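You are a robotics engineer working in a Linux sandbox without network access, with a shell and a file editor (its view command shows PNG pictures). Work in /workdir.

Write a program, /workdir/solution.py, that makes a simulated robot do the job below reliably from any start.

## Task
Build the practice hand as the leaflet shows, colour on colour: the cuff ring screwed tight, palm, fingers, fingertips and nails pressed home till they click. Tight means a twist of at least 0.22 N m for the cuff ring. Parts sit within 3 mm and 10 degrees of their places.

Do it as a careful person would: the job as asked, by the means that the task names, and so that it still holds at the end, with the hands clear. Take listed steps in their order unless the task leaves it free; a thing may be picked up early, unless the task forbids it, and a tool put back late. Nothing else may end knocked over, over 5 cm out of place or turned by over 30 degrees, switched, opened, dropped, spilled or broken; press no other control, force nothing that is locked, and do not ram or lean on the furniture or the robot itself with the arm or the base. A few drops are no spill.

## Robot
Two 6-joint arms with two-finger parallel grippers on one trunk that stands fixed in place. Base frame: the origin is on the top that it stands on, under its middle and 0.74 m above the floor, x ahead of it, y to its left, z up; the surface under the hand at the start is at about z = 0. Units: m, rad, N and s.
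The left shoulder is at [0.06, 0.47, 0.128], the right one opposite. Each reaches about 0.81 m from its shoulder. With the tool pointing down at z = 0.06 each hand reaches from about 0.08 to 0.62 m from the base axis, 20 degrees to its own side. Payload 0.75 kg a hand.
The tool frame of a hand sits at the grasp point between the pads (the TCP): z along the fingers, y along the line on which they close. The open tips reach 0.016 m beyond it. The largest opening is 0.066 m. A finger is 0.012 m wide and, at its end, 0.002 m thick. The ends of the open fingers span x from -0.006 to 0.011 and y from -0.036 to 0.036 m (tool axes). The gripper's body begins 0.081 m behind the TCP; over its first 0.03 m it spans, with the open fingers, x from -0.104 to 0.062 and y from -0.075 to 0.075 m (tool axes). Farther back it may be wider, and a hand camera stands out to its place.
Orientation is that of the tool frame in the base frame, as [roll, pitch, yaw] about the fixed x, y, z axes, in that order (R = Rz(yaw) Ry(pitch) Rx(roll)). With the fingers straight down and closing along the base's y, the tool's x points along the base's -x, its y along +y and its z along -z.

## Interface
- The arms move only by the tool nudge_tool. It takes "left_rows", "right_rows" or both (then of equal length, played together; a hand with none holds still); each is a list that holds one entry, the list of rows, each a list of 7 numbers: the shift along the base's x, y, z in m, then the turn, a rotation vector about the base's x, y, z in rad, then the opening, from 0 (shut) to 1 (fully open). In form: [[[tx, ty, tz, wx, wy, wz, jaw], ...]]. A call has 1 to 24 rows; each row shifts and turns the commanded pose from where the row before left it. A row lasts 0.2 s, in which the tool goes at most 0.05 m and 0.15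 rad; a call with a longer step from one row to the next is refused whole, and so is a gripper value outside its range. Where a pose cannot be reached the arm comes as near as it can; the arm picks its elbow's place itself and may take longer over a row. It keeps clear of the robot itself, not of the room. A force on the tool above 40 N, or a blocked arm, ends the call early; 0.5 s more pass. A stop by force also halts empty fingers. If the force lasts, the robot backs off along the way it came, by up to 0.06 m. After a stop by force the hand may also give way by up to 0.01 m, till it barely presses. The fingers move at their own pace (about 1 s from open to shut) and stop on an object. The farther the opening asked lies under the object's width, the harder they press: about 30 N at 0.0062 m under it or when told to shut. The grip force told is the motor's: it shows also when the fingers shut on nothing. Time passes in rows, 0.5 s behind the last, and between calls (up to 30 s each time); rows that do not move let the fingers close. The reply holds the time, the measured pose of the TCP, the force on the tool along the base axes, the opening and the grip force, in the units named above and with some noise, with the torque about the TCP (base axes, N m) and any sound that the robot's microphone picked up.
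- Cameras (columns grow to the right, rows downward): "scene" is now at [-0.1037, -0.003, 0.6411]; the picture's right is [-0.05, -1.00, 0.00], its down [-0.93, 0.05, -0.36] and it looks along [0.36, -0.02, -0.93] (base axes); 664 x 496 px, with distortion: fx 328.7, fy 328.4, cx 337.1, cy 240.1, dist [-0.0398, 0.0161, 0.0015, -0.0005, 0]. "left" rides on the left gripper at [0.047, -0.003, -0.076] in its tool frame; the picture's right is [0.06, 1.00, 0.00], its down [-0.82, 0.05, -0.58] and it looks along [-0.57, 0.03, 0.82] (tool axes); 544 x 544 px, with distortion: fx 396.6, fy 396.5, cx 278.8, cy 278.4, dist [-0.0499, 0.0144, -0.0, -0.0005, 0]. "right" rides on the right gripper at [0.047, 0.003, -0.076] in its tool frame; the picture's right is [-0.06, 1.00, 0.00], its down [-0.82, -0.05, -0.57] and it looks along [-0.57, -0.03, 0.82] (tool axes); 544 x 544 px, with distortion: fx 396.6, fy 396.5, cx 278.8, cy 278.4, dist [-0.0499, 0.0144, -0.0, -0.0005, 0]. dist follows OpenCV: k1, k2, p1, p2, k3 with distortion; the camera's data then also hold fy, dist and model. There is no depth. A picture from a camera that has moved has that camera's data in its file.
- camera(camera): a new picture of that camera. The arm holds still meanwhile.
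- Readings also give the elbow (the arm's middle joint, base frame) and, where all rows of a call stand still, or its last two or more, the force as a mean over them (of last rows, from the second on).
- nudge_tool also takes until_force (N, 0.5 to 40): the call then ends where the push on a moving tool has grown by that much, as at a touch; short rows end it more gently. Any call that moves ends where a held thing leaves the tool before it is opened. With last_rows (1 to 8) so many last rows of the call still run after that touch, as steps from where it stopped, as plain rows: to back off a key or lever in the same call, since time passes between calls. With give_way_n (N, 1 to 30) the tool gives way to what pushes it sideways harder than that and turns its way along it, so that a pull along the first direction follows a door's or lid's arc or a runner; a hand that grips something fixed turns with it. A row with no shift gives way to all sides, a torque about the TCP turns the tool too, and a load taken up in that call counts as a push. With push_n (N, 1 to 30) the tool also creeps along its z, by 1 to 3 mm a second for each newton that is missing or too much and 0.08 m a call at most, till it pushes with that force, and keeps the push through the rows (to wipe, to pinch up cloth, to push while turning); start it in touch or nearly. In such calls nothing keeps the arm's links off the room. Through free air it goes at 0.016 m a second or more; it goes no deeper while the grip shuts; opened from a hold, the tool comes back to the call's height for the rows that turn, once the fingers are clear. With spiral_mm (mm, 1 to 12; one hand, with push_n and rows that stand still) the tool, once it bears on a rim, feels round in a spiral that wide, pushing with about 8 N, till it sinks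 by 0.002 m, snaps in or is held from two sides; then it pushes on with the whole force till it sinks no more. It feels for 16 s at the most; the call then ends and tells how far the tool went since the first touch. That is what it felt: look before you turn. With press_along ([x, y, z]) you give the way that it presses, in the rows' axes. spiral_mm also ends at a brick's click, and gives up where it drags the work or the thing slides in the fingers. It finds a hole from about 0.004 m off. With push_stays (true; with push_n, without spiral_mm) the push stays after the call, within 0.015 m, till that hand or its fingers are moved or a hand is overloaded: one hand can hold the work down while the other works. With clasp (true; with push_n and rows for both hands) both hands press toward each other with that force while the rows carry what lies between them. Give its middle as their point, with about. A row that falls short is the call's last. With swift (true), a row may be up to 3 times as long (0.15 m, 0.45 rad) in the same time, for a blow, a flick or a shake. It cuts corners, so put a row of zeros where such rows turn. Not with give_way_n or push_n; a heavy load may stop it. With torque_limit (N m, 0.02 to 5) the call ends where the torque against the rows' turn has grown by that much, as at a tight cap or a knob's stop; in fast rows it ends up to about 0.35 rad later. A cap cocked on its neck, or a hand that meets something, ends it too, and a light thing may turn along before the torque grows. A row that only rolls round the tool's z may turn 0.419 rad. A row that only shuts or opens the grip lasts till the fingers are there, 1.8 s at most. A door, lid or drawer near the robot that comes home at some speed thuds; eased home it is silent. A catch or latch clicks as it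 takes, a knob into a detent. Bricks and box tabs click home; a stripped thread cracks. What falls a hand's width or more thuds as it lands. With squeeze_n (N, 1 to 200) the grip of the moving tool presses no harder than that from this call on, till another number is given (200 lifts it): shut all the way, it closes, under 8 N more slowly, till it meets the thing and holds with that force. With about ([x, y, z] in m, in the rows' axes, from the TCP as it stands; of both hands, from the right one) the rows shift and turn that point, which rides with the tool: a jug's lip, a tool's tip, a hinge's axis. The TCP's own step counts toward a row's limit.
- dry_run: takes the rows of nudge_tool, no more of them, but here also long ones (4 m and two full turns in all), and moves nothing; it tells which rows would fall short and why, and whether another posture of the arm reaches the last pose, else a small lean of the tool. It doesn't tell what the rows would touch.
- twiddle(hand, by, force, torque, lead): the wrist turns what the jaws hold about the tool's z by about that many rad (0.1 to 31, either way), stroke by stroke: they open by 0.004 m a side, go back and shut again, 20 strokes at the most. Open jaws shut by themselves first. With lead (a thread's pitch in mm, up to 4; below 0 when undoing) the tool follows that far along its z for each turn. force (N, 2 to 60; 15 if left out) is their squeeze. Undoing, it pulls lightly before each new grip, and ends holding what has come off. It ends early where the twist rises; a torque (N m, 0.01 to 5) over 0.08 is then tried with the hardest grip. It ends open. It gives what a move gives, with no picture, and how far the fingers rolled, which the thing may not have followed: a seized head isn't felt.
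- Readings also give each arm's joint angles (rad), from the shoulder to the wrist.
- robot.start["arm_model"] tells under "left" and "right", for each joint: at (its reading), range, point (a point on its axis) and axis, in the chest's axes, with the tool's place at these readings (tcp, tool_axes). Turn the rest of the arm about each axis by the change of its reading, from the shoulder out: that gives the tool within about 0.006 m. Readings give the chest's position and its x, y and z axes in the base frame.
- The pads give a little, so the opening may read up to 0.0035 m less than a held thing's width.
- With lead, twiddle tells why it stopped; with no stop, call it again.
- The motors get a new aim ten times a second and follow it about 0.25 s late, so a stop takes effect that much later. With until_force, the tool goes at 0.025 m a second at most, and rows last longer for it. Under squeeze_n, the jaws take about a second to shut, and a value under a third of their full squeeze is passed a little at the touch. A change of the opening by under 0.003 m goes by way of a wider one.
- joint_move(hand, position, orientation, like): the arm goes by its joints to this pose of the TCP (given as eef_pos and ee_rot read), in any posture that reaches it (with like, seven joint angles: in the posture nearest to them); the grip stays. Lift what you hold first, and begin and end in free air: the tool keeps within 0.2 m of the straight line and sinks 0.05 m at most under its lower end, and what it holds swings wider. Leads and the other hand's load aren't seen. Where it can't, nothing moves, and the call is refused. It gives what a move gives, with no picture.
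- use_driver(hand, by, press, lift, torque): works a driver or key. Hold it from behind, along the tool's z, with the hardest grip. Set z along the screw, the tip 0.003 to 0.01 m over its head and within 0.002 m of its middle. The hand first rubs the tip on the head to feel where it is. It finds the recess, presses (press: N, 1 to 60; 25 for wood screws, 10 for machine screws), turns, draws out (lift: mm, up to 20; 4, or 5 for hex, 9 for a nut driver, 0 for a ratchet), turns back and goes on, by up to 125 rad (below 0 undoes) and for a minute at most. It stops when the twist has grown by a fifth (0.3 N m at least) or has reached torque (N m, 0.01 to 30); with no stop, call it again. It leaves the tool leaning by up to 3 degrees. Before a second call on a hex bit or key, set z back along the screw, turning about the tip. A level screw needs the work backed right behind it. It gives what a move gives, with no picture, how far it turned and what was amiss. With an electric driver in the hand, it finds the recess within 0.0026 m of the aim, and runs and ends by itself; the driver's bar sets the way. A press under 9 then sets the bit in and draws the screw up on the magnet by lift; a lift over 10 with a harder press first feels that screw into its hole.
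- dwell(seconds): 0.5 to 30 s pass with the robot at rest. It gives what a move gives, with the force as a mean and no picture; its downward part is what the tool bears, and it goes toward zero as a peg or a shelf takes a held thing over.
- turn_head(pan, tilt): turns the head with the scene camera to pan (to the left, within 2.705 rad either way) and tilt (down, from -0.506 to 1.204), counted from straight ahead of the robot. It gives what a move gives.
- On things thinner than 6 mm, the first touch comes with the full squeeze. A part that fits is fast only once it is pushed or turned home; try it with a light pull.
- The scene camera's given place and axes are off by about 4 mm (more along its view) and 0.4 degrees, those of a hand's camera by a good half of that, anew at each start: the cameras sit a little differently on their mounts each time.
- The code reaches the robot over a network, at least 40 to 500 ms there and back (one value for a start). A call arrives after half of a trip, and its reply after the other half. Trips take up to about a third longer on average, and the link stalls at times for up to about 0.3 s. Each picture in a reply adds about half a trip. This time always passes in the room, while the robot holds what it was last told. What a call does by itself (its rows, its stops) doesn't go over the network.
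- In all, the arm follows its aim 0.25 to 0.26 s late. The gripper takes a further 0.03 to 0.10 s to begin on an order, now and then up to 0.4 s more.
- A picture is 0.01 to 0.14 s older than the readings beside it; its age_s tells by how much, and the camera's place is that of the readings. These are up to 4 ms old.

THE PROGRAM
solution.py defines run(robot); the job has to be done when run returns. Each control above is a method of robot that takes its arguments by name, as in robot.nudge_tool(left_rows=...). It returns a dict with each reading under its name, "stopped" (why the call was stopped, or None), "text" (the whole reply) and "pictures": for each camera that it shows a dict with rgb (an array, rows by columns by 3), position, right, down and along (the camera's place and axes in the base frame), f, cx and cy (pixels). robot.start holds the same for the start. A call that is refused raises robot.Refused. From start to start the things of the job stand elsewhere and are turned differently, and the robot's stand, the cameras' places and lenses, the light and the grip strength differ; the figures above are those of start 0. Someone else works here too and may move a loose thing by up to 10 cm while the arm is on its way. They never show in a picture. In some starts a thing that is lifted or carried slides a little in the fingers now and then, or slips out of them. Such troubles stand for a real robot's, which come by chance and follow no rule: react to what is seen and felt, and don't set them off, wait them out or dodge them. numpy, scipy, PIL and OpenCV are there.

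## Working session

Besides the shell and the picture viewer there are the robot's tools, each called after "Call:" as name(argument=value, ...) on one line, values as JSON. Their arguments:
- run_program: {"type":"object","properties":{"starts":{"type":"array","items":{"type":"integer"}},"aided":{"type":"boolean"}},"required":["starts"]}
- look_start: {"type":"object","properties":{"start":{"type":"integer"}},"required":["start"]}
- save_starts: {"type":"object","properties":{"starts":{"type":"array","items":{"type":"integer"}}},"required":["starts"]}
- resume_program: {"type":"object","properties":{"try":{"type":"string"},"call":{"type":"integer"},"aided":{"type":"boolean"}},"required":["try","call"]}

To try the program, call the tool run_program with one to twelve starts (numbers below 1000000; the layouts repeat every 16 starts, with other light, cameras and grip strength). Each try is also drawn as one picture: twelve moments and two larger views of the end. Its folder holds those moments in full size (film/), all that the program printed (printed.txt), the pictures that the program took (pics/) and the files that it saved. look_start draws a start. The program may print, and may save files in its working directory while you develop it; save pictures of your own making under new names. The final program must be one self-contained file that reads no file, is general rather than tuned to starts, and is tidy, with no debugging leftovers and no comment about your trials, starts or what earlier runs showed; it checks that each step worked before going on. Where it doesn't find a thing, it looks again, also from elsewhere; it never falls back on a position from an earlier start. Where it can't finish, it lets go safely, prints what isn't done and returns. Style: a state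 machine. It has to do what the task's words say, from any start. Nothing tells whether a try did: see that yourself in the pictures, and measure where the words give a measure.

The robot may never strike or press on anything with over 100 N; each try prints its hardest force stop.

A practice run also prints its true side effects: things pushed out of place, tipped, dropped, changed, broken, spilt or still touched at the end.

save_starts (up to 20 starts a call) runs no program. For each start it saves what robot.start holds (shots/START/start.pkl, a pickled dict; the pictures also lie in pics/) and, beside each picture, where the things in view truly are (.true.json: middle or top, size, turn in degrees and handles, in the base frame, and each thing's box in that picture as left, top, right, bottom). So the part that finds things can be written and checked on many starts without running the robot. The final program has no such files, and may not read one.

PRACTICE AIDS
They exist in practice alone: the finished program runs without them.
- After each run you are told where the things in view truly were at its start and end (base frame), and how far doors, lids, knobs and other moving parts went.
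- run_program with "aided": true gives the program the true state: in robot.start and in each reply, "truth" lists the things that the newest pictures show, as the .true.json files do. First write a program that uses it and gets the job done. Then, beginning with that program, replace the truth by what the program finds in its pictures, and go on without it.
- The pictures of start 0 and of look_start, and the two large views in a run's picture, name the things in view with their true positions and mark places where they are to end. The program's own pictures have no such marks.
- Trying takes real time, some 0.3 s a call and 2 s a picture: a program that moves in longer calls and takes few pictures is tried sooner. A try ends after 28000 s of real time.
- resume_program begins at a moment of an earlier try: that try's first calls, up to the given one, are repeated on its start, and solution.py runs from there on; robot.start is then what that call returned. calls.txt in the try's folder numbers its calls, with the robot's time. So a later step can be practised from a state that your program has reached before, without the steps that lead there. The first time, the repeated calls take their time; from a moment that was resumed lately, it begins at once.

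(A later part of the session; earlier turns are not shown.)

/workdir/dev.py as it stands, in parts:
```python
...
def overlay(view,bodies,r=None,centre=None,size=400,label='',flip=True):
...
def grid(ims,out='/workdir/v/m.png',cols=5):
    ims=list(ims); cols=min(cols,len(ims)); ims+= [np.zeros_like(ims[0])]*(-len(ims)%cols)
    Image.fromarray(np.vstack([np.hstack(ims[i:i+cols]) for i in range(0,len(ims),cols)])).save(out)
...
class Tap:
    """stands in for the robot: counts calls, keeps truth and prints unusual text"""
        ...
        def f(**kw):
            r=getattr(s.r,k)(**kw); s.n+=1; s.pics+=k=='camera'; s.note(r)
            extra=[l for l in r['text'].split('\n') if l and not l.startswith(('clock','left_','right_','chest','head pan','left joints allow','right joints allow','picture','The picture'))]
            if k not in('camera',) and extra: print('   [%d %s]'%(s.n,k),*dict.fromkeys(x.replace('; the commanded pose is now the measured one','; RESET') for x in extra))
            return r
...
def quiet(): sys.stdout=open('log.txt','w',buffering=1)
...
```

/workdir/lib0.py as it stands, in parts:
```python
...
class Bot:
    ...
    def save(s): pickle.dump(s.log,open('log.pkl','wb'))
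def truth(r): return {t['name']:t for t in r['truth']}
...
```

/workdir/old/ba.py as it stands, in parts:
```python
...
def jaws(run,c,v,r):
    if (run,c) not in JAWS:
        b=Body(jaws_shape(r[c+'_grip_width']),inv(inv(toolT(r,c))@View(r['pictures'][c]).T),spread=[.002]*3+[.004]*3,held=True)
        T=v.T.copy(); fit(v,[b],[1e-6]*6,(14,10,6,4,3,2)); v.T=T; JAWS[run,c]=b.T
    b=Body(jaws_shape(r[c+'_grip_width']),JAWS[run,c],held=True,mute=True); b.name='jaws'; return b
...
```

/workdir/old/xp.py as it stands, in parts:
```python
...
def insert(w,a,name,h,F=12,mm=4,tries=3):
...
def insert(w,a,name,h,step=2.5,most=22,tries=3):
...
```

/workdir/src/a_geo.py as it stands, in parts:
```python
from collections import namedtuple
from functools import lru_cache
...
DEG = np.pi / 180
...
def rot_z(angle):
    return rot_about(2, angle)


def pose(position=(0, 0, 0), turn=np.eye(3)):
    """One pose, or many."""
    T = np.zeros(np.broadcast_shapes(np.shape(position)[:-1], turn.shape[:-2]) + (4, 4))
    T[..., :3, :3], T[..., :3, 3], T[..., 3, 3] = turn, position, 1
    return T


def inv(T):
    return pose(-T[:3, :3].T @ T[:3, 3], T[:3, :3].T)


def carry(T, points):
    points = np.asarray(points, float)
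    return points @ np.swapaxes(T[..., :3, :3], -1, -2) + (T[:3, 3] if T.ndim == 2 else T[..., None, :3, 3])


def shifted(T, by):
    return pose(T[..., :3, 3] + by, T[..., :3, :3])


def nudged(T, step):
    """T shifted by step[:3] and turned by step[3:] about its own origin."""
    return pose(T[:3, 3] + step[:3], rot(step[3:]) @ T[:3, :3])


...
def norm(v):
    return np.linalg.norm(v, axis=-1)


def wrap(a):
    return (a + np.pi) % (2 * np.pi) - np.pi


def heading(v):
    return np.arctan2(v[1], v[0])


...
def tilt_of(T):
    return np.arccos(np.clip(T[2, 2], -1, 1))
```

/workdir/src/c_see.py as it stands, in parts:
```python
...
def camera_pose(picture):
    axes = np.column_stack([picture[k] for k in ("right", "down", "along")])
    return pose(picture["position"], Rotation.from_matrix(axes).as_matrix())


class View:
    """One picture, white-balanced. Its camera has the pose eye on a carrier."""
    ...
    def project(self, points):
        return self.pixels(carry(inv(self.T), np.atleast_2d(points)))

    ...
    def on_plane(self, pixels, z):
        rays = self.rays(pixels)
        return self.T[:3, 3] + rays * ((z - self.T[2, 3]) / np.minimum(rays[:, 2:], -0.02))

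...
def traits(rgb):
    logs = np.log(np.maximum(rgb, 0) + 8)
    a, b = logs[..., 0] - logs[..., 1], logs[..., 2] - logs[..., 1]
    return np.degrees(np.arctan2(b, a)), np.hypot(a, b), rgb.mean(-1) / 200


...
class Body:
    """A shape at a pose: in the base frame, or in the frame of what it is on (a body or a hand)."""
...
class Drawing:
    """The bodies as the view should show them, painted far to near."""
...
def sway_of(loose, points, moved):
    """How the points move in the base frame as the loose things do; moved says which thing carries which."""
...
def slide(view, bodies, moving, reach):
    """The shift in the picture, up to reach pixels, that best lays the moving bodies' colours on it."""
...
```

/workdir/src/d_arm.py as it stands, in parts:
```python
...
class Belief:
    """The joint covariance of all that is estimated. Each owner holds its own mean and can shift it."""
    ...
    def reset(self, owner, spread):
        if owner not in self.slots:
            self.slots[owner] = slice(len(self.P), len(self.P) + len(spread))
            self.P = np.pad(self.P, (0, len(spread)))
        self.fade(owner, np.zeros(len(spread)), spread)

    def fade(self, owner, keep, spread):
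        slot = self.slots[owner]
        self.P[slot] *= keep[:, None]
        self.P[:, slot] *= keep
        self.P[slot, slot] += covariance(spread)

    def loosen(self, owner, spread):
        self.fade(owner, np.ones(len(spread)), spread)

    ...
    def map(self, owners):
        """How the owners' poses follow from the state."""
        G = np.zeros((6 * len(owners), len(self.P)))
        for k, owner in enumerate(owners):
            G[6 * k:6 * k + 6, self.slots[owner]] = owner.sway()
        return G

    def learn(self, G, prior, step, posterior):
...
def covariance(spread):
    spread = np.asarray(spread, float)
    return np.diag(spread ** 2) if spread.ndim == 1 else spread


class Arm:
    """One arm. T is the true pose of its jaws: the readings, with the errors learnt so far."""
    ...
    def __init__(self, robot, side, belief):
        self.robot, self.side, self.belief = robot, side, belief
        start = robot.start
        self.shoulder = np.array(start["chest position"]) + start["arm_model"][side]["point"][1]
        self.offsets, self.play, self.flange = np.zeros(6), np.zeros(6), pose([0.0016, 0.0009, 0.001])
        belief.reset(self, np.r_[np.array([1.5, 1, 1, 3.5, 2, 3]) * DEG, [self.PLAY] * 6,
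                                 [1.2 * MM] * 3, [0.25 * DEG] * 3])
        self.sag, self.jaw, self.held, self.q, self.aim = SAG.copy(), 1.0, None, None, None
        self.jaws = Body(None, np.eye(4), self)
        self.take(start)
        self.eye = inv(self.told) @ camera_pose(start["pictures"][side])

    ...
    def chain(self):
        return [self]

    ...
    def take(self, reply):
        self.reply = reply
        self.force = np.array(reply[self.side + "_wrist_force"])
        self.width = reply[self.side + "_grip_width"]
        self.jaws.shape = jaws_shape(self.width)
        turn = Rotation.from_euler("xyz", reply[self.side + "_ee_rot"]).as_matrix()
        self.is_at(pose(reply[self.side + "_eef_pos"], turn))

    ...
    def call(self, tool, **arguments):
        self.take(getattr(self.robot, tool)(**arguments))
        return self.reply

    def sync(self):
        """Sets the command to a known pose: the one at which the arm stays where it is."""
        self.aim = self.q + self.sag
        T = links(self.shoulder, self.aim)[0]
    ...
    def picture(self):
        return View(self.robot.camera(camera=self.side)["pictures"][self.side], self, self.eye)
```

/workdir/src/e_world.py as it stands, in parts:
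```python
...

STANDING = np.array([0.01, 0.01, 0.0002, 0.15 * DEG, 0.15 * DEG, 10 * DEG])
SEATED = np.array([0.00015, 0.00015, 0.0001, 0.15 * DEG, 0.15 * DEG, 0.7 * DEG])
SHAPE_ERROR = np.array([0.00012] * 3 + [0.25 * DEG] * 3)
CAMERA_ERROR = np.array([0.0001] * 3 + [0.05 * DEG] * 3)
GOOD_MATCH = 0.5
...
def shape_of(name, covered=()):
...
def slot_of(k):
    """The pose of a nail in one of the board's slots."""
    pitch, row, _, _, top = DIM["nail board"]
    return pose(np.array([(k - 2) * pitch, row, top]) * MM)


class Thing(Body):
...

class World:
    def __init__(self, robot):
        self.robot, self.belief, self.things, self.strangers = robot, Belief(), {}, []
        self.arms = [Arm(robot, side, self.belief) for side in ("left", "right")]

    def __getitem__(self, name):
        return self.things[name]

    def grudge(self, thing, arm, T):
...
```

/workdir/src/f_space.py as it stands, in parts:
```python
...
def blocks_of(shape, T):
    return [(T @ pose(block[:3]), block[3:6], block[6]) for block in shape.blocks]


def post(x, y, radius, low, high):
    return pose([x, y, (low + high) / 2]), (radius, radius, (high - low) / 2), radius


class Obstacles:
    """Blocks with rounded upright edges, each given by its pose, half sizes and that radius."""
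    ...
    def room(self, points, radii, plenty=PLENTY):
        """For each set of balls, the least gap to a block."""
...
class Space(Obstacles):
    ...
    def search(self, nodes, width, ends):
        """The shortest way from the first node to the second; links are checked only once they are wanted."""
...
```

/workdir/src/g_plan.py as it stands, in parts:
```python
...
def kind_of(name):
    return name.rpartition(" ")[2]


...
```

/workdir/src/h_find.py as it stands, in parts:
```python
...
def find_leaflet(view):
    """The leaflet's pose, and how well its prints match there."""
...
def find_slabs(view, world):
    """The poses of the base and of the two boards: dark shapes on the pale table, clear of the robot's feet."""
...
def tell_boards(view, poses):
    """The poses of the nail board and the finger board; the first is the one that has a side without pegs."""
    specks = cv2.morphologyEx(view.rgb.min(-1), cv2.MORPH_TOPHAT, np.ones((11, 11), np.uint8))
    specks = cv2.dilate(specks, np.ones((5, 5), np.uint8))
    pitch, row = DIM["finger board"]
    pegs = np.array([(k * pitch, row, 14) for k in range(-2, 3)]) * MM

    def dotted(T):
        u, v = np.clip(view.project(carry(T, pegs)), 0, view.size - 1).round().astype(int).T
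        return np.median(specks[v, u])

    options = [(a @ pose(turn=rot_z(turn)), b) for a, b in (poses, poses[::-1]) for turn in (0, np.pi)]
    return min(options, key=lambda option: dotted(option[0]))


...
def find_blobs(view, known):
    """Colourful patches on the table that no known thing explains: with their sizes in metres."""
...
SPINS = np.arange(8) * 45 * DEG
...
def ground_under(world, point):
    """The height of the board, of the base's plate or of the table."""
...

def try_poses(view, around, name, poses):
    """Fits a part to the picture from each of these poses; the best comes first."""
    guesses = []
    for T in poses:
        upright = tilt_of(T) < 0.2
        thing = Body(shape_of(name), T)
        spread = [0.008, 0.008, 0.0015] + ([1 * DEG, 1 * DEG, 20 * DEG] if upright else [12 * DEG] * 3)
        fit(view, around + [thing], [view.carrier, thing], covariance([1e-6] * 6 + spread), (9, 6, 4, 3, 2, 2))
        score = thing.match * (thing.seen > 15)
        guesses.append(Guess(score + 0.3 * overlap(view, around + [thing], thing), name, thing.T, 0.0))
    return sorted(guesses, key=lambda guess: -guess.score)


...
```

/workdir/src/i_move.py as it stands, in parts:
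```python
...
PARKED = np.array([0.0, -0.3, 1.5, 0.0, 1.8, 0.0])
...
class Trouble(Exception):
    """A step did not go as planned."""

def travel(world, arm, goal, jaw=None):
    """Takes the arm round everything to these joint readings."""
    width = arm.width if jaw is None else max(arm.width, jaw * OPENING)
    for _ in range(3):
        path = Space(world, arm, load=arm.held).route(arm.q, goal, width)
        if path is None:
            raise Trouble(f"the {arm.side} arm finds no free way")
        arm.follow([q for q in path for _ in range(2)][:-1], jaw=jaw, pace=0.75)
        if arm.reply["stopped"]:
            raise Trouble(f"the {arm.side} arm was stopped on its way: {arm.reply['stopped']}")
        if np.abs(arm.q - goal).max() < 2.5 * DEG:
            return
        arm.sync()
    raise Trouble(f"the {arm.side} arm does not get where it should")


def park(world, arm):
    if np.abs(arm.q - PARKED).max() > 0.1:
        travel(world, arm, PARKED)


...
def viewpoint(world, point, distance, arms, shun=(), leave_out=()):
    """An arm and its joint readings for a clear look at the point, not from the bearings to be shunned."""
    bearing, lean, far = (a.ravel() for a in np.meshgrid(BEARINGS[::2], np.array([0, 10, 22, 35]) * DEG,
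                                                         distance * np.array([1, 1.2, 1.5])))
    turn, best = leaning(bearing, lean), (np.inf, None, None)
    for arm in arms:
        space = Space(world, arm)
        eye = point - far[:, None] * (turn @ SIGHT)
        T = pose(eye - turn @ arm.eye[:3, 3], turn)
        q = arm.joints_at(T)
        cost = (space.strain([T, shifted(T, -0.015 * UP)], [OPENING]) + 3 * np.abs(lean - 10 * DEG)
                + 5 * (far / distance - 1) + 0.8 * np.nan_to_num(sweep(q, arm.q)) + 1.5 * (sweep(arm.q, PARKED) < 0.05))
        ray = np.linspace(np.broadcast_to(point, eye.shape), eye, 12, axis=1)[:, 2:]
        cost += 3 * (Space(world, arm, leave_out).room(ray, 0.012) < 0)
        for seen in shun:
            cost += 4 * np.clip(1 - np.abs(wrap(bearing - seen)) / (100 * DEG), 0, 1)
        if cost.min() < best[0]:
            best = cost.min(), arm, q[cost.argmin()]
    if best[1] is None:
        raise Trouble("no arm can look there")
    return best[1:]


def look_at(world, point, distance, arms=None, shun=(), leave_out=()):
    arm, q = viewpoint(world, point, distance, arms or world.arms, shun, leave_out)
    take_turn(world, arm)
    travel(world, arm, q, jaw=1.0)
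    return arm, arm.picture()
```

```bash
cd /workdir; python3 - <<'E'
s=open('src/e_world.py').read()
a=s.index('class World:'); 
s=s[:a]+'''class Head:
    """The scene camera. T is its true pose, as far as the things found with the hands' cameras tell."""

    def __init__(self, robot):
        self.robot, self.T = robot, camera_pose(robot.start["pictures"]["scene"])

    @property
    def place(self):
        return self.T

    def picture(self):
        return View(self.robot.camera(camera="scene")["pictures"]["scene"], self, np.eye(4))


class World:
    """The things found so far, and posts (strangers) where something stands that is not known yet."""

    def __init__(self, robot):
        self.robot, self.belief, self.things, self.strangers = robot, Belief(), {}, []
        self.arms, self.head = [Arm(robot, side, self.belief) for side in ("left", "right")], Head(robot)
        self.table = self.base_home = None

    def __getitem__(self, name):
        return self.things[name]

    def put(self, name, T, spread, on=None):
        thing = self.things.setdefault(name, Thing(name))
        thing.T, thing.on = T, on
        self.belief.reset(thing, spread)
        self.dress()
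        return thing

    def forget(self, thing):
        for other in self.riders(thing):
            del self.things[other.name]
            self.belief.drop(other)
        self.dress()

    def riders(self, thing):
        """The thing and all that is on it."""
        return [other for other in self.things.values() if thing in other.chain()]

    def dress(self):
        """Leaves out of each shape the pegs and tabs that are hidden in another thing."""
        for thing in self.things.values():
            hidden = [other.name for other in self.things.values() if other.on is thing]
            thing.shape = shape_of(thing.name, tuple(hidden + ["tab"] * (thing.kind == "nail" and isinstance(thing.on, Thing))))

    def move_to(self, thing, on, spread):
        """The thing now rides on another, or on nothing."""
        self.put(thing.name, thing.place if on is None else inv(on.place) @ thing.place, spread, on)

    def find_jaws(self, arm):
        """Measures where the camera sits between the jaws."""
        view = arm.picture()
        fit(view, [arm.jaws], [arm, arm.jaws], covariance([1e-6] * 6 + [0.002] * 3 + [0.004] * 3), (14, 10, 6, 4, 3, 2))
        if arm.jaws.match > 0.3:
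            arm.eye = inv(arm.jaws.T) @ arm.eye
        arm.jaws.T, arm.jaws.mute = np.eye(4), True

    def in_sight(self, view, farthest=0.45):
        seen = []
        for thing in self.things.values():
            x = carry(inv(view.T), thing.middle)
            radius = norm(thing.shape.high - thing.shape.low) / 2
            if np.abs(x[:2]).max() < radius + 0.72 * x[2] + 0.02 and norm(x) < farthest + radius:
                seen.append(thing)
        return seen

    def backdrop(self, view, leave_out=()):
        """What the view shows, as bodies that only hide others."""
        bodies = [thing for thing in self.in_sight(view) if thing not in leave_out] + [view.carrier.jaws]
        for body in bodies:
            body.mute = True
        return bodies

    def look(self, view, subjects=()):
        """Learns from a hand's picture. False, with nothing learnt, if a subject does not show as it should."""
        arm, bodies = view.carrier, self.backdrop(view)
        things = bodies[:-1]
        if any(subject not in things for subject in subjects):
            return False
        loose = [arm] + [t for t in self.things.values() if any(t in thing.chain() for thing in things)]
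        G = self.belief.map(loose)
        prior = G @ self.belief.P @ G.T + covariance(np.r_[CAMERA_ERROR, np.tile(SHAPE_ERROR, len(loose) - 1)])
        starts = [thing.T for thing in loose]
        for subject in subjects:
            subject.mute = False
        left = line_up(view, bodies, loose, prior, subjects)
        reach = min(2.5 * max((blur(view, loose, left, subject) for subject in subjects), default=0), 24)
        if reach > 9:
            _, left = fit(view, bodies, loose, prior, (reach, 0.7 * reach, 0.5 * reach), starts)
        for thing in things:
            in_other_hand = isinstance(thing.chain()[-1], Arm) and thing.chain()[-1] is not arm
            thing.mute = thing not in subjects and (
                thing.kind == "leaflet" or in_other_hand or blur(view, loose, left, thing) > 7)
        fit(view, bodies, loose, prior, (8, 5, 3), starts)
        for thing in things:
            thing.mute = thing not in subjects and thing.match < GOOD_MATCH
        step, posterior = fit(view, bodies, loose, prior, (2.5, 2), starts)
        for thing, T in zip(loose, starts):
            thing.T = T
        if any(subject.match < GOOD_MATCH or subject.seen < 8 for subject in subjects):
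            return False
        self.belief.learn(G, prior, step, posterior)
        return True

    def doubt(self, thing, other):
        """The things that carry these two, their covariance, and how the one's origin moves against the other."""
        loose = list(dict.fromkeys(thing.chain() + other.chain()))
        G = self.belief.map(loose)
        moved = np.array([[(t in thing.chain()) - (t in other.chain())] for t in loose])
        return G, G @ self.belief.P @ G.T + 1e-12 * np.eye(len(G)), sway_of(loose, thing.place[None, :3, 3], moved)[0]

    def touch(self, thing, other, error, spread):
        """Learns from a touch that the thing is lower against the other than thought, by so much."""
        G, prior, J = self.doubt(thing, other)
        gain = prior @ J[2] / (J[2] @ prior @ J[2] + spread ** 2)
        self.belief.learn(G, prior, -gain * error, prior - np.outer(gain, J[2] @ prior))


def pixel_sway(view, loose, thing, point):
    """How a point of the thing moves in the picture as the loose things do."""
    uv = view.project(np.r_[[point], point + 1e-4 * np.eye(3)])
    moved = np.array([[(other in thing.chain()) - (k == 0)] for k, other in enumerate(loose)])
    return (uv[1:] - uv[0]).T / 1e-4 @ sway_of(loose, point[None], moved)[0]


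def widest(J, prior):
    return np.sqrt(np.linalg.eigvalsh(J @ prior @ J.T)[-1])


def blur(view, loose, prior, thing):
    """By how many pixels the ends of the thing may be off."""
    ends = carry(thing.place, thing.shape.middle + np.outer((-0.4, 0.4), thing.shape.high - thing.shape.low))
    return max(widest(pixel_sway(view, loose, thing, end), prior) for end in ends)


def line_up(view, bodies, loose, prior, subjects):
    """A first, coarse step: each subject that may be far off is slid onto its colours. Gives the doubt left."""
    starts, step = [thing.T for thing in loose], np.zeros(len(prior))
    for subject in subjects:
        J = pixel_sway(view, loose, subject, subject.middle)
        if widest(J, prior) > 3.5:
            shift, score = slide(view, bodies, [subject], int(min(3 * widest(J, prior) + 4, 90)))
            if score > 0.35:
                gain = prior @ J.T @ np.linalg.inv(J @ prior @ J.T + 2.0 ** 2 * np.eye(2))
                step, prior = step + gain @ shift, prior - gain @ J @ prior
                for k, thing in enumerate(loose):
                    thing.T = nudged(starts[k], step[6 * k:6 * k + 6])
    return prior
'''
s=s.replace('''STANDING = np.array([0.01, 0.01, 0.0002, 0.15 * DEG, 0.15 * DEG, 10 * DEG])
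SEATED =''','''# Spreads of a pose: three of its place, three of its turn.
STANDING = np.array([0.006, 0.006, 0.0002, 0.15 * DEG, 0.15 * DEG, 4 * DEG])
LYING = np.array([0.006, 0.006, 0.0012, 5 * DEG, 5 * DEG, 5 * DEG])
SEATED =''')
open('src/e_world.py','w').write(s)

s=open('src/d_arm.py').read()
s=s.replace('''    def fade(self, owner, keep, spread):''','''    def drop(self, owner):
        slot = self.slots.pop(owner)
        self.P = np.delete(np.delete(self.P, slot, 0), slot, 1)
        size = slot.stop - slot.start
        self.slots = {other: s if s.start < slot.start else slice(s.start - size, s.stop - size)
                      for other, s in self.slots.items()}

    def fade(self, owner, keep, spread):''')
s=s.replace('''        self.take(getattr(self.robot, tool)(**arguments))
        return self.reply
''','''        self.take(getattr(self.robot, tool)(**arguments))
        self.listen(self.reply)

    def listen(self, reply):
        self.clicked |= re.search(r"heard:.*(snap|click)", reply["text"]) is not None
''')
s=s.replace('''        self.jaws = Body(None, np.eye(4), self)
''','''        self.jaws, self.clicked = Body(None, np.eye(4), self), False
''')
s=s.replace('''        self.force = np.array(reply[self.side + "_wrist_force"])
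''','''        self.force, self.torque = np.array(reply[self.side + "_wrist_force"]), np.array(reply[self.side + "_torque"])
''')
s=s.replace('''        return View(self.robot.camera(camera=self.side)["pictures"][self.side], self, self.eye)''','''        reply = self.robot.camera(camera=self.side)
        self.listen(reply)
        return View(reply["pictures"][self.side], self, self.eye)''')
open('src/d_arm.py','w').write(s)
s=open('src/a_geo.py').read()
s=s.replace('from collections import namedtuple','import re\nfrom collections import Counter, namedtuple\nfrom enum import Enum')
open('src/a_geo.py','w').write(s)
E
grep -h "out of reach\|stopped\|left the\|heard" runs/*/log.txt runs/*/printed.txt | sed 's/\[[0-9]* /[/; s/[0-9.]\+/N/g' | cut -c1-260 | sort | uniq -c | sort -rn | head -30
```

```text
      4    [nudge_tool] heard: snap
      2 STOP stopped in row N (right hand): the force on the tool passed its limit at N N (the readings are from after the stop); the commanded pose is now the measured one
      2 STOP stopped in row N (right hand): the force on the tool changed by as much as was asked; the commanded pose now lies on the row's line, as far along as the tool got
      2 N go r [N N N   ] e [-N -N N] [N -N  N] F [-N, -N, N] w N N stopped in row N (right hand): the force on the tool changed by as much as was asked; the commanded pose now lies on the row's line, as far along as the tool got
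      2    [nudge_tool] stopped in row N (right hand): the torque grew by the amount asked; RESET
      1 {'stopped': None, 'text': 'left hand would fall short: row N (row N: joint N at its end (N is at the shoulder); short by N m and N rad; no clear posture reaches the last pose from here)', 'left hand would fall short': 'row N (row N: joint N at its end (N is at
      1 dict_keys(['stopped', 'text', 'clock', 'left_eef_pos', 'left_ee_rot', 'left_wrist_force', 'left_torque', 'left_grip_width', 'left_gripper_force', 'left_joint angles', 'left_elbow', 'right_eef_pos', 'right_ee_rot', 'right_wrist_force', 'right_torque', 'right_gr
      1 STOP stopped in row N (right hand): the arm was blocked (hand on the other arm); the commanded pose is now the measured one
      1 N jgo r [N -N  N ] e [-N  N  -N] [ N  N N] F [-N, -N, -N] w N N stops so far: N stopped in row N (right hand): the arm was blocked (hand on the other arm); the commanded pose is now the measured one
      1 N go r [N  -N  N] e [ N N -N] [-N   N -N] F [-N, -N, -N] w N N stops so far: N, the hardest at N N stopped in row N (right hand): the force on the tool passed its limit at N N (the readings are from after the stop); the commanded pose is now the measured one
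      1 N go r [N  -N  N] e [  N  N -N] [-N  N  N ] F [-N, -N, N] w N N stops so far: N, the hardest at N N stopped in row N (right hand): the force on the tool passed its limit at N N (the readings are from after the stop); the commanded pose is now the measured one
      1 N go l [N N N] e [-N -N N] [-N -N  N] F [N, -N, N] w N N left hand out of reach, approached as far as the arm can: row N (row N: the arm would meet the robot's body; short by N m and N rad)
      1 N go l [N N N] e [-N -N  N] [-N -N -N] F [N, -N, N] w N N left hand out of reach, approached as far as the arm can: row N (row N: the arm would meet the robot's body; short by N m and N rad)
      1    [twiddle] the force on the tool changed by as much as was asked; the commanded pose is now the measured one stopped: the force on the tool changed by as much as was asked; the commanded pose is now the measured one fingers rolled: N strokes: N
      1    [nudge_tool] the right tool went since the first touch: [N, -N, -N] heard: snap stopped in row N (right hand): it sank and bears again, or is held from two sides; RESET
      1    [nudge_tool] the right tool went since the first touch: [-N, -N, -N] heard: snap stopped in row N (right hand): it sank and bears again, or is held from two sides; RESET
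      1    [nudge_tool] the left tool went since the first touch: [-N, N, -N] stopped in row N (left hand): it sank and bears again, or is held from two sides; RESET
      1    [nudge_tool] stopped in row N (left hand): it sank and bears again, or is held from two sides; the commanded pose is now the measured one the left tool went since the first touch: [N, N, -N] stopped in row N (left hand): it sank and bears again, or is held 
      1    [nudge_tool] right hand out of reach, approached as far as the arm can: row N (row N: the arm would meet the robot's body; short by N m and N rad)
```

```bash
cd /workdir; python3 - <<'E'
s=open('src/h_find.py').read()
s=s.replace('''def try_poses(view, around, name, poses):''','''def try_poses(view, around, name, poses, shape=None):''')
s=s.replace('''        thing = Body(shape_of(name), T)
        spread =''','''        thing = Body(shape or shape_of(name), T)
        spread =''')
s+='''

def respin(world, view, thing):
    """The thing's pose if the picture shows it turned about its own axis, else None."""
    middle = pose(thing.shape.middle * (1, 1, 0))
    poses = thing.place @ middle @ pose(turn=rot_z(SPINS)) @ inv(middle)
    guesses = try_poses(view, world.backdrop(view, [thing]), thing.name, poses, thing.shape)
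    as_thought = [guess.score for guess in guesses if norm(gap(guess.T, thing.place)[3:]) < 20 * DEG]
    return guesses[0].T if guesses[0].score > max(as_thought + [GOOD_MATCH]) + 0.03 else None
'''
open('src/h_find.py','w').write(s)
s=open('src/i_move.py').read()
s=s.replace('''    return arm, arm.picture()''','''    return arm.picture()''')
open('src/i_move.py','w').write(s)
E
cat > src/j_survey.py <<'E'
# ---------------------------------------------------------------- surveying the table

SURE = 0.75             # the score from which a part counts as recognised
ROUGHLY = np.array([0.011, 0.011, 0.0002, 0.15 * DEG, 0.15 * DEG, 3 * DEG])
IN_SLOT = np.array([0.0003, 0.0003, 0.0002, 1.5 * DEG, 1 * DEG, 2 * DEG])


def laid(T, z):
    """T stood upright at this height."""
    return pose([T[0, 3], T[1, 3], z], rot_z(heading(T[:3, 0])))


class Survey:
    """The scene camera shows where something stands; a hand's camera then tells what it is."""

    def __init__(self, world):
        self.world, self.glances = world, []

    def missing(self):
        return [name for name in PARTS if name not in self.world.things]

    def glance(self, point, distance, shun=(), leave_out=()):
        """A close look, from another side than the last looks at that spot."""
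        before = [bearing for spot, bearing in self.glances if norm(spot - point) < 0.025][-2:]
        view = look_at(self.world, point, distance, shun=[*before, *shun], leave_out=leave_out)
        self.glances.append((point, heading(view.T[:3, 2])))
        return view

    def run(self, doubted=()):
        world = self.world
        for arm in sorted(world.arms, key=lambda arm: -abs(arm.T[1, 3])):
            park(world, arm)
        scene = world.head.picture()
        if world.table is None:
            self.lay_out(scene)
        else:
            self.check(scene, doubted)
        self.find_nails()
        self.follow_up(lambda: self.blobs(scene))
        if self.missing():
            self.sweep()
        if world.table is None:
            self.align(scene)
        self.blobs(scene)

    def lay_out(self, scene):
        """Finds the leaflet, the base and the boards."""
        world = self.world
        for _ in range(2):
            T, score = find_leaflet(scene)
            if score > 0.5:
                world.put("leaflet", T, ROUGHLY)
            slabs = self.slabs(scene)
            for name in ("nail board", "finger board"):
                world.put(name, slabs[name], ROUGHLY * (1 if world.base_home is None else 0.7))
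            self.blobs(scene)
            if world.base_home is None:
                self.find_base(slabs["base"])
                world.base_home = world["base"].place[:3, 3]
                world.head.T = shifted(world.head.T, world.base_home - slabs["base"][:3, 3])

    def slabs(self, scene):
        first, second, base = (T for T, _ in find_slabs(scene, self.world))
        return dict(zip(("nail board", "finger board", "base"), (*tell_boards(scene, (first, second)), base)))

    def align(self, scene):
        """Corrects the scene camera by the things now known, and notes how far the table surely reaches."""
        world = self.world
        bodies = [Body(thing.shape, thing.place) for thing in world.things.values()]
        fit(scene, bodies, [world.head], covariance([0.005] * 3 + [0.5 * DEG] * 3), (6, 4, 3, 2, 2))
        corners = [point for thing in world.things.values() for point in carry(thing.place, thing.shape.points)
                   if point[2] < 0.015] + [arm.shoulder + (0.1, 0, 0) for arm in world.arms]
        world.table = cv2.convexHull(np.array(corners, np.float32)[:, :2].copy())

    def check(self, scene, doubted):
        """Looks again at whatever is not where it was."""
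        world, slabs = self.world, self.slabs(scene)
        for name in ("nail board", "finger board"):
            if norm(slabs[name][:3, 3] - world[name].place[:3, 3]) > 0.015:
                world.put(name, slabs[name], ROUGHLY)
        self.blobs(scene)
        if world["base"] in doubted or norm(slabs["base"][:3, 3] - world["base"].place[:3, 3]) > 0.015:
            if not self.confirm(world["base"]):
                self.find_base(slabs["base"])
        things = list(world.things.values())
        drawing, colourful = Drawing(scene, things), traits(scene.rgb)[1] > 0.16
        owner = np.where(np.isin(drawing.stuff, (WHITE, ANY)), -1, drawing.body)[drawing.ranks]
        for k, thing in enumerate(things):
            faded = (owner == k).sum() > 20 and colourful[owner == k].mean() < 0.4
            if thing.name in PARTS and thing in world.things.values() and (faded or thing in doubted):
                if not self.confirm(thing):
                    world.forget(thing)

    def confirm(self, thing):
        """Whether a close look shows the thing at about its place."""
        world = self.world
        for _ in range(2):
            view = self.glance(thing.middle, viewing_distance(thing), leave_out=world.riders(thing))
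            world.belief.loosen(thing if thing.on is None else thing.chain()[-1], STANDING / 2)
            if world.look(view, [thing]) and thing.match > 0.6:
                return True
        return False

    def find_base(self, T):
        """Finds the base near this place and how it is turned: two looks have to agree on that."""
        world, agreed = self.world, 0
        base = world.put("base", T, ROUGHLY * (1, 1, 1, 1, 1, 4))
        for _ in range(6):
            view = self.glance(base.middle, 0.2, leave_out=world.riders(base))
            if not world.look(view, [base]):
                agreed = 0
                continue
            turned = respin(world, view, base)
            if turned is not None:
                world.put("base", laid(turned, 0), STANDING)
                world.look(view, [base])
            agreed = agreed + 1 if turned is None else 1
            if agreed == 2:
                return
        raise Trouble("the base is not to be seen")

    def blobs(self, view):
        """The colourful patches that nothing known explains. Until they are known they are kept clear of."""
        world = self.world
        blobs = find_blobs(view, [thing for thing in world.things.values() if thing.name in PARTS + ["leaflet"]])
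        known = Obstacles([post(0, 0, 0.01, 0, 0.01)] + [block for thing in world.things.values() if thing.name in PARTS
                                                        for block in blocks_of(thing.shape, thing.place)])
        world.strangers = [post(*blob.point[:2], *((0.025, 0, 0.06) if blob.length < 0.075 else (0.07, 0, 0.115)))
                           for blob in blobs if self.missing() or known.room(blob.point[None, None], 0, 0.05)[0] > 0.03]
        return blobs

    def follow_up(self, blobs_now):
        """Examines the blobs, the nearest first and each at most twice, till no part is missing."""
        examined = []
        while self.missing():
            def effort(blob):
                tries = sum(norm(point - blob.point) < 0.015 for point in examined)
                return tries + min(norm(blob.point - arm.T[:3, 3]) + 0.3 * is_parked(arm) for arm in self.world.arms)

            blob = min(blobs_now(), key=effort, default=None)
            if blob is None or effort(blob) >= 2:
                return
            examined.append(blob.point)
            try:
                self.examine(blob)
            except Unreachable:
                continue

    def examine(self, seen):
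        world = self.world
        view = self.glance(seen.point + UP * 0.25 * max(seen.length - 0.05, 0), np.clip(2.2 * seen.length, 0.15, 0.24))
        world.look(view)
        around = world.backdrop(view)
        blobs = [blob for blob in find_blobs(view, [body for body in around if body.shape.stuff[0] != DARK])
                 if norm(blob.point - seen.point) < 0.04 + blob.size]
        for blob in sorted(blobs, key=lambda blob: norm(blob.point - seen.point) - blob.size)[:2]:
            guess = recognise(world, view, around, blob, self.missing())
            if guess and guess.score > SURE and self.note(view, guess):
                return

    def note(self, view, guess):
        world = self.world
        if tilt_of(guess.T) < 0.2:
            thing = world.put(guess.name, laid(guess.T, ground_under(world, guess.T[:3, 3])), STANDING)
        else:
            thing = world.put(guess.name, guess.T, LYING)
        if world.look(view, [thing]):
            return True
        world.forget(thing)
        return False

    def find_nails(self):
        """Looks which nail stands in each slot of the board."""
        world, board = self.world, self.world["nail board"]
        for k in [2, 1, 0, 3, 4] * 2:
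            names = [name for name in self.missing() if kind_of(name) == "nail"]
            if not names or any(norm(nail.T[:3, 3] - slot_of(k)[:3, 3]) < 0.01 for nail in world.riders(board)):
                continue
            point, along = carry(board.place @ slot_of(k), (0, 0, 0.015)), heading(board.place[:3, 0])
            view = self.glance(point, 0.15, shun=(along, along + np.pi))
            around, best = world.backdrop(view), (SURE, None, None)
            for name in names:
                for T in slot_of(k) @ pose(turn=rot_z(np.array([0, np.pi]))):
                    nail = Body(shape_of(name, ("tab",)), board.place @ T)
                    shift, _ = slide(view, around + [nail], [nail], 60)
                    moved = shifted(nail.T, view.on_plane(view.project(point) + shift, point[2])[0] - point)
                    score = try_poses(view, around, name, [moved], nail.shape)[0].score
                    best = max(best, (score, name, T), key=lambda entry: entry[0])
            if best[1]:
                nail = world.put(best[1], best[2], IN_SLOT, board)
                world.belief.loosen(board, STANDING / 3)
                if not world.look(view, [nail]):
                    world.forget(nail)

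    def sweep(self):
        """Searches with the hands' cameras where the scene camera does not see."""
        world = self.world
        for y in (0.0, -0.16, -0.32, 0.16, 0.32):
            for x in (0.1, 0.24, 0.38):
                if not self.missing():
                    return
                try:
                    view = self.glance(np.array([x, y, 0.0]), 0.27)
                except Unreachable:
                    continue
                known = [body for body in world.backdrop(view) if body.shape.stuff[0] != DARK]
                blobs = [blob for blob in find_blobs(view, known) if norm(blob.point[:2] - (x, y)) < 0.14]
                self.follow_up(lambda: blobs)


def viewing_distance(thing):
    return np.clip(2.2 * (thing.shape.high - thing.shape.low).max(), 0.14, 0.22)
E
python3 - <<'E'
s=open('/workdir/src/i_move.py').read()
s=s.replace('''def travel(world''','''class Unreachable(Trouble):
    """No way leads there; nothing has moved."""


def travel(world''',1)
s=s.replace('raise Trouble(f"the {arm.side} arm finds no free way")','raise Unreachable(f"the {arm.side} arm finds no free way")')
s=s.replace('raise Trouble("no arm can look there")','raise Unreachable("no arm can look there")')
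s=s.replace('''def park(world, arm):
    if np.abs(arm.q - PARKED).max() > 0.1:''','''def is_parked(arm):
    return np.abs(arm.q - PARKED).max() < 0.1


def park(world, arm):
    if not is_parked(arm):''')
s=s.replace('1.5 * (sweep(arm.q, PARKED) < 0.05)','1.5 * is_parked(arm)')
open('/workdir/src/i_move.py','w').write(s)
E
cat >> dev.py <<'E'
def errors(w,truth):
    out=[]
    for n,t in w.things.items():
        if n in truth and n!='leaflet':
            x=truth[n]; e=(t.middle-x['centre'])*1e3; dy=wrap(heading(t.place[:3,0])-x['yaw']*DEG)/DEG*(n!='ring')
            if x['tilt']>30: dy=0
            out.append((n,e.round(1).tolist(),round(float(dy)),round(tilt_of(t.place)/DEG-x['tilt'])))
    return out
def spy():
    """logs looks and keeps small overlays"""
    look=World.look
    def wrapped(w,view,subjects=()):
        t0=time.time(); arm=view.carrier; before=arm.T; rel=[inv(arm.T)@s.place for s in subjects]
        ok=look(w,view,subjects)
        if subjects:
            print('  look %d %s %s'%(w.robot.n,arm.side[0],'ok' if ok else 'FAIL'),*['|%s m%.2f n%d d%s'%(s.name,s.match,s.seen,np.round(gap(s.place,arm.T@x)*U,1).tolist()) for s,x in zip(subjects,rel)])
            s=subjects[-1]; d=norm(s.middle-view.T[:3,3]); r=float(np.clip(396*.75*norm(s.shape.high-s.shape.low)/d,110,280))
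            m=[(b,b.mute,b.match,b.seen) for b in list(w.things.values())]
            for b in subjects: b.mute=False
            im=overlay(view,w.in_sight(view)+[arm.jaws],r=r,centre=view.project(s.middle)[0],size=380,label='%d %s %s'%(w.robot.n,s.name,'' if ok else 'FAIL'))
            Image.fromarray(im).save('o_%04d.jpg'%w.robot.n,quality=88)
        return ok
    World.look=wrapped
    g=globals(); rec=g['recognise']; rs=g['respin']
    def recognise(w,view,around,blob,names):
        t0=time.time(); x=rec(w,view,around,blob,names); print('  recognise',w.robot.n,blob.point,'%.3f'%blob.size,x and (x.name,round(x.score,2),round(x.doubt,2),round(tilt_of(x.T)/DEG)),'%.1fs'%(time.time()-t0)); return x
    def respin(w,view,thing):
        x=rs(w,view,thing)
        if x is not None: print('  RESPIN',w.robot.n,thing.name,gap(x,thing.place)*U)
        return x
    g['recognise']=recognise; g['respin']=respin
def dump(w,name):
    r=w.robot; hold=[w,w.head]+w.arms
    for x in hold: x.robot=None
    pickle.dump((w,r.n,r.truth),open(name,'wb'))
    for x in hold: x.robot=r
def sheet(run,first=0,count=24,cols=6,size=300,pick=None):
    F=sorted(glob.glob(f'/workdir/runs/{run}*/o_*.jpg')); F=[f for f in F if (int(f[-8:-4]) in pick if pick else int(f[-8:-4])>=first)][:count]
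    grid([np.array(Image.open(f).resize((size,size),Image.LANCZOS)) for f in F],cols=cols)
E
cat > solution.py <<'E'
import sys; sys.path.insert(0,'/workdir')
from dev import *
import traceback
def run(robot):
    quiet(); spy(); t0=time.time()
    r=Tap(robot); w=World(r); msg=''
    try:
        for a in w.arms: w.find_jaws(a); a.sync()
        w.strangers=[(pose([.3,0,.06]),(.25,.36,.06),0)]
        S=Survey(w); S.run(); dump(w,'world.pkl'); msg='missing %s'%S.missing()
        E=errors(w,r.truth); [print(e) for e in E]; msg+=' bad %s'%[e for e in E if norm(e[1])>6 or abs(e[2])>8 or abs(e[3])>8]
        print('strangers',[s[0][:2,3] for s in w.strangers],'head',gap(w.head.T,camera_pose(robot.start['pictures']['scene']))*U)
    except Exception as e: traceback.print_exc(file=sys.stdout); msg=repr(e)
    sys.stdout=sys.__stdout__; print(msg,r.n,'calls',round(time.time()-t0),'s')
E
```

```text
(no output)
```

Call:
run_program(starts=[3,10,7], aided=true)

```text
start 3: the program ran to its end; ended at 137 s after 58 calls; force stops 0; side effects: none; picture: runs/026_start3/film.png
truly, at the start (base frame, m): practice hand base middle [0.272, 0.008, 0.019], turned -141.0 degrees; wrist piece middle [0.145, 0.127, 0.025], turned 6.0 degrees; cuff ring middle [0.156, -0.235, 0.008], turned 127.0 degrees; palm piece middle [0.228, -0.476, 0.055], turned 117.0 degrees; red-banded finger middle [0.469, 0.326, 0.019], turned -142.0 degrees; red-banded fingertip middle [0.354, 0.22, 0.018], turned 85.0 degrees; red nail tip middle [0.229, -0.23, 0.03], turned -90.0 degrees; yellow-banded finger middle [0.018, 0.294, 0.025], turned -117.0 degrees; yellow-banded fingertip middle [-0.004, 0.186, 0.02], turned 48.0 degrees; yellow nail tip middle [0.23,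 -0.326, 0.03], turned -90.0 degrees; green-banded finger middle [0.339, 0.259, 0.009], turned 83.0 degrees; green-banded fingertip middle [0.105, 0.256, 0.022], turned 88.0 degrees; green nail tip middle [0.23, -0.182, 0.03], turned -90.0 degrees; blue-banded finger middle [0.362, 0.408, 0.026], turned -139.0 degrees; blue-banded fingertip middle [0.283, 0.421, 0.021], turned -31.0 degrees; blue nail tip middle [0.23, -0.134, 0.03], turned -90.0 degrees
truly, at the end (base frame, m): practice hand base middle [0.272, 0.008, 0.019], turned -141.0 degrees; wrist piece middle [0.145, 0.127, 0.025], turned 6.0 degrees; cuff ring middle [0.156, -0.235, 0.008], turned 127.0 degrees; palm piece middle [0.228, -0.476, 0.055], turned 117.0 degrees; red-banded finger middle [0.469, 0.326, 0.019], turned -142.0 degrees; red-banded fingertip middle [0.354, 0.22, 0.018], turned 85.0 degrees; red nail tip middle [0.229, -0.23, 0.03], turned -90.0 degrees; yellow-banded finger middle [0.018, 0.294, 0.025], turned -117.0 degrees; yellow-banded fingertip middle [-0.004, 0.186, 0.02], turned 48.0 degrees; yellow nail tip middle [0.23, -0.326, 0.03], turned -90.0 degrees; green-banded finger middle [0.339, 0.259, 0.009], turned 83.0 degrees; green-banded fingertip middle [0.105, 0.256, 0.022], turned 88.0 degrees; green nail tip middle [0.23, -0.182, 0.03], turned -90.0 degrees; blue-banded finger middle [0.362, 0.408, 0.026], turned -139.0 degrees; blue-banded fingertip middle [0.283, 0.421, 0.021], turned -31.0 degrees; blue nail tip middle [0.23, -0.134, 0.03], turned -90.0 degrees
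missing [] bad [('green nail', [-5.4, 2.9, 2.5], 0, 0), ('blue nail', [-5.2, 2.8, 2.6], 0, 1), ('yellow nail', [-5.1, 2.8, 2.4], 1, 0), ('ring', [-5.8, 2.4, -0.6], 0, 0), ('green finger', [-6.9, 0.2, -0.7], 0, 0), ('red tip', [-6.2, 0.2, -0.0], 2, 0), ('red finger', [-8.0, 0.7, -0.5], 1, 0), ('blue finger', [-7.9, -0.1, -0.5], 1, 0), ('blue tip', [-7.2, -0.2, -0.6], 0, 0)] 58 calls 182 s

start 10: the program ran to its end; ended at 140 s after 60 calls; force stops 0; side effects: none; picture: runs/026_start10/film.png
truly, at the start (base frame, m): practice hand base middle [0.298, 0.005, 0.019], turned 52.0 degrees; wrist piece middle [0.101, 0.191, 0.025], turned -48.0 degrees; cuff ring middle [0.027, -0.16, 0.008], turned 116.0 degrees; palm piece middle [0.367, -0.291, 0.013], turned -108.0 degrees; red-banded finger middle [0.339, 0.416, 0.019], turned 73.0 degrees; red-banded fingertip middle [0.419, 0.253, 0.018], turned 0.0 degrees; red nail tip middle [0.187, -0.256, 0.03], turned -90.0 degrees; yellow-banded finger middle [0.13, 0.056, 0.025], turned -77.0 degrees; yellow-banded fingertip middle [0.189, 0.379, 0.02], turned 87.0 degrees; yellow nail tip middle [0.188, -0.352, 0.03], turned -90.0 degrees; green-banded finger middle [0.112, 0.299, 0.027], turned -157.0 degrees; green-banded fingertip middle [0.335, 0.163, 0.022], turned 112.0 degrees; green nail tip middle [0.187, -0.208, 0.03], turned -90.0 degrees; blue-banded finger middle [0.111, -0.05, 0.026], turned 151.0 degrees; blue-banded fingertip middle [0.16, 0.01, 0.021], turned -170.0 degrees; blue nail tip middle [0.187, -0.16, 0.03], turned -90.0 degrees
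truly, at the end (base frame, m): practice hand base middle [0.298, 0.005, 0.019], turned 52.0 degrees; wrist piece middle [0.101, 0.191, 0.025], turned -48.0 degrees; cuff ring middle [0.027, -0.16, 0.008], turned 116.0 degrees; palm piece middle [0.367, -0.291, 0.013], turned -108.0 degrees; red-banded fingertip middle [0.419, 0.253, 0.018], turned 0.0 degrees; red nail tip middle [0.187, -0.256, 0.03], turned -90.0 degrees; yellow-banded finger middle [0.13, 0.056, 0.025], turned -77.0 degrees; yellow-banded fingertip middle [0.189, 0.379, 0.02], turned 87.0 degrees; yellow nail tip middle [0.188, -0.352, 0.03], turned -90.0 degrees; green-banded finger middle [0.112, 0.299, 0.027], turned -157.0 degrees; green-banded fingertip middle [0.335, 0.163, 0.022], turned 112.0 degrees; green nail tip middle [0.187, -0.208, 0.03], turned -90.0 degrees; blue-banded finger middle [0.111, -0.05, 0.026], turned 151.0 degrees; blue-banded fingertip middle [0.16, 0.01, 0.021], turned -170.0 degrees; blue nail tip middle [0.187, -0.16, 0.03], turned -90.0 degrees; purple-banded fingertip middle [0.356, 0.269, 0.018], turned 60.0 degrees
missing [] bad [('green finger', [6.6, 0.3, -0.0], -1, 0), ('yellow tip', [6.9, -0.7, -0.0], -1, 0), ('red finger', [7.6, -2.8, -0.5], -4, 0), ('red tip', [5.9, -2.5, -0.0], -1, 0)] 60 calls 175 s

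start 7: the program ran to its end; ended at 118 s after 56 calls; force stops 0; side effects: none; picture: runs/026_start7/film.png
truly, at the start (base frame, m): practice hand base middle [0.17, 0.015, 0.019], turned -103.0 degrees; wrist piece middle [0.089, 0.23, 0.025], turned -47.0 degrees; cuff ring middle [0.077, -0.324, 0.008], turned -176.0 degrees; palm piece middle [0.384, -0.288, 0.065], turned -103.0 degrees; red-banded finger middle [0.386, 0.089, 0.019], turned -110.0 degrees; red-banded fingertip middle [0.402, 0.192, 0.018], turned -19.0 degrees; red nail tip middle [0.301, -0.268, 0.03], turned -80.0 degrees; yellow-banded finger middle [0.088, 0.15, 0.025], turned 56.0 degrees; yellow-banded fingertip middle [0.031, -0.069, 0.02], turned 37.0 degrees; yellow nail tip middle [0.319, -0.362, 0.03], turned -80.0 degrees; green-banded finger middle [0.057, 0.335, 0.027], turned 59.0 degrees; green-banded fingertip middle [0.33, 0.106, 0.022], turned 163.0 degrees; green nail tip middle [0.293, -0.221, 0.03], turned -80.0 degrees; blue-banded finger middle [0.283, -0.02, 0.026], turned -26.0 degrees; blue-banded fingertip middle [0.37, -0.039, 0.021], turned 165.0 degrees; blue nail tip middle [0.285, -0.173, 0.03], turned -80.0 degrees
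truly, at the end (base frame, m): practice hand base middle [0.17, 0.015, 0.019], turned -103.0 degrees; wrist piece middle [0.089, 0.23, 0.025], turned -47.0 degrees; cuff ring middle [0.077, -0.324, 0.008], turned -176.0 degrees; palm piece middle [0.384, -0.288, 0.065], turned -103.0 degrees; red-banded finger middle [0.386, 0.089, 0.019], turned -110.0 degrees; red-banded fingertip middle [0.402, 0.192, 0.018], turned -19.0 degrees; red nail tip middle [0.301, -0.268, 0.03], turned -80.0 degrees; yellow-banded finger middle [0.088, 0.15, 0.025], turned 56.0 degrees; yellow nail tip middle [0.319, -0.362, 0.03], turned -80.0 degrees; green-banded finger middle [0.057, 0.335, 0.027], turned 59.0 degrees; green-banded fingertip middle [0.33, 0.106, 0.022], turned 163.0 degrees; green nail tip middle [0.293, -0.221, 0.03], turned -80.0 degrees; blue-banded finger middle [0.283, -0.02, 0.026], turned -26.0 degrees; blue-banded fingertip middle [0.37, -0.039, 0.021], turned 165.0 degrees; blue nail tip middle [0.285, -0.173, 0.03], turned -80.0 degrees; purple-banded finger middle [0.292, 0.42, 0.02], turned 169.0 degrees
Trouble('the right arm does not get where it should') 56 calls 155 s
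```

```bash
cd /workdir; ls runs | tail -3
```

```text
026_start10
026_start3
026_start7
```

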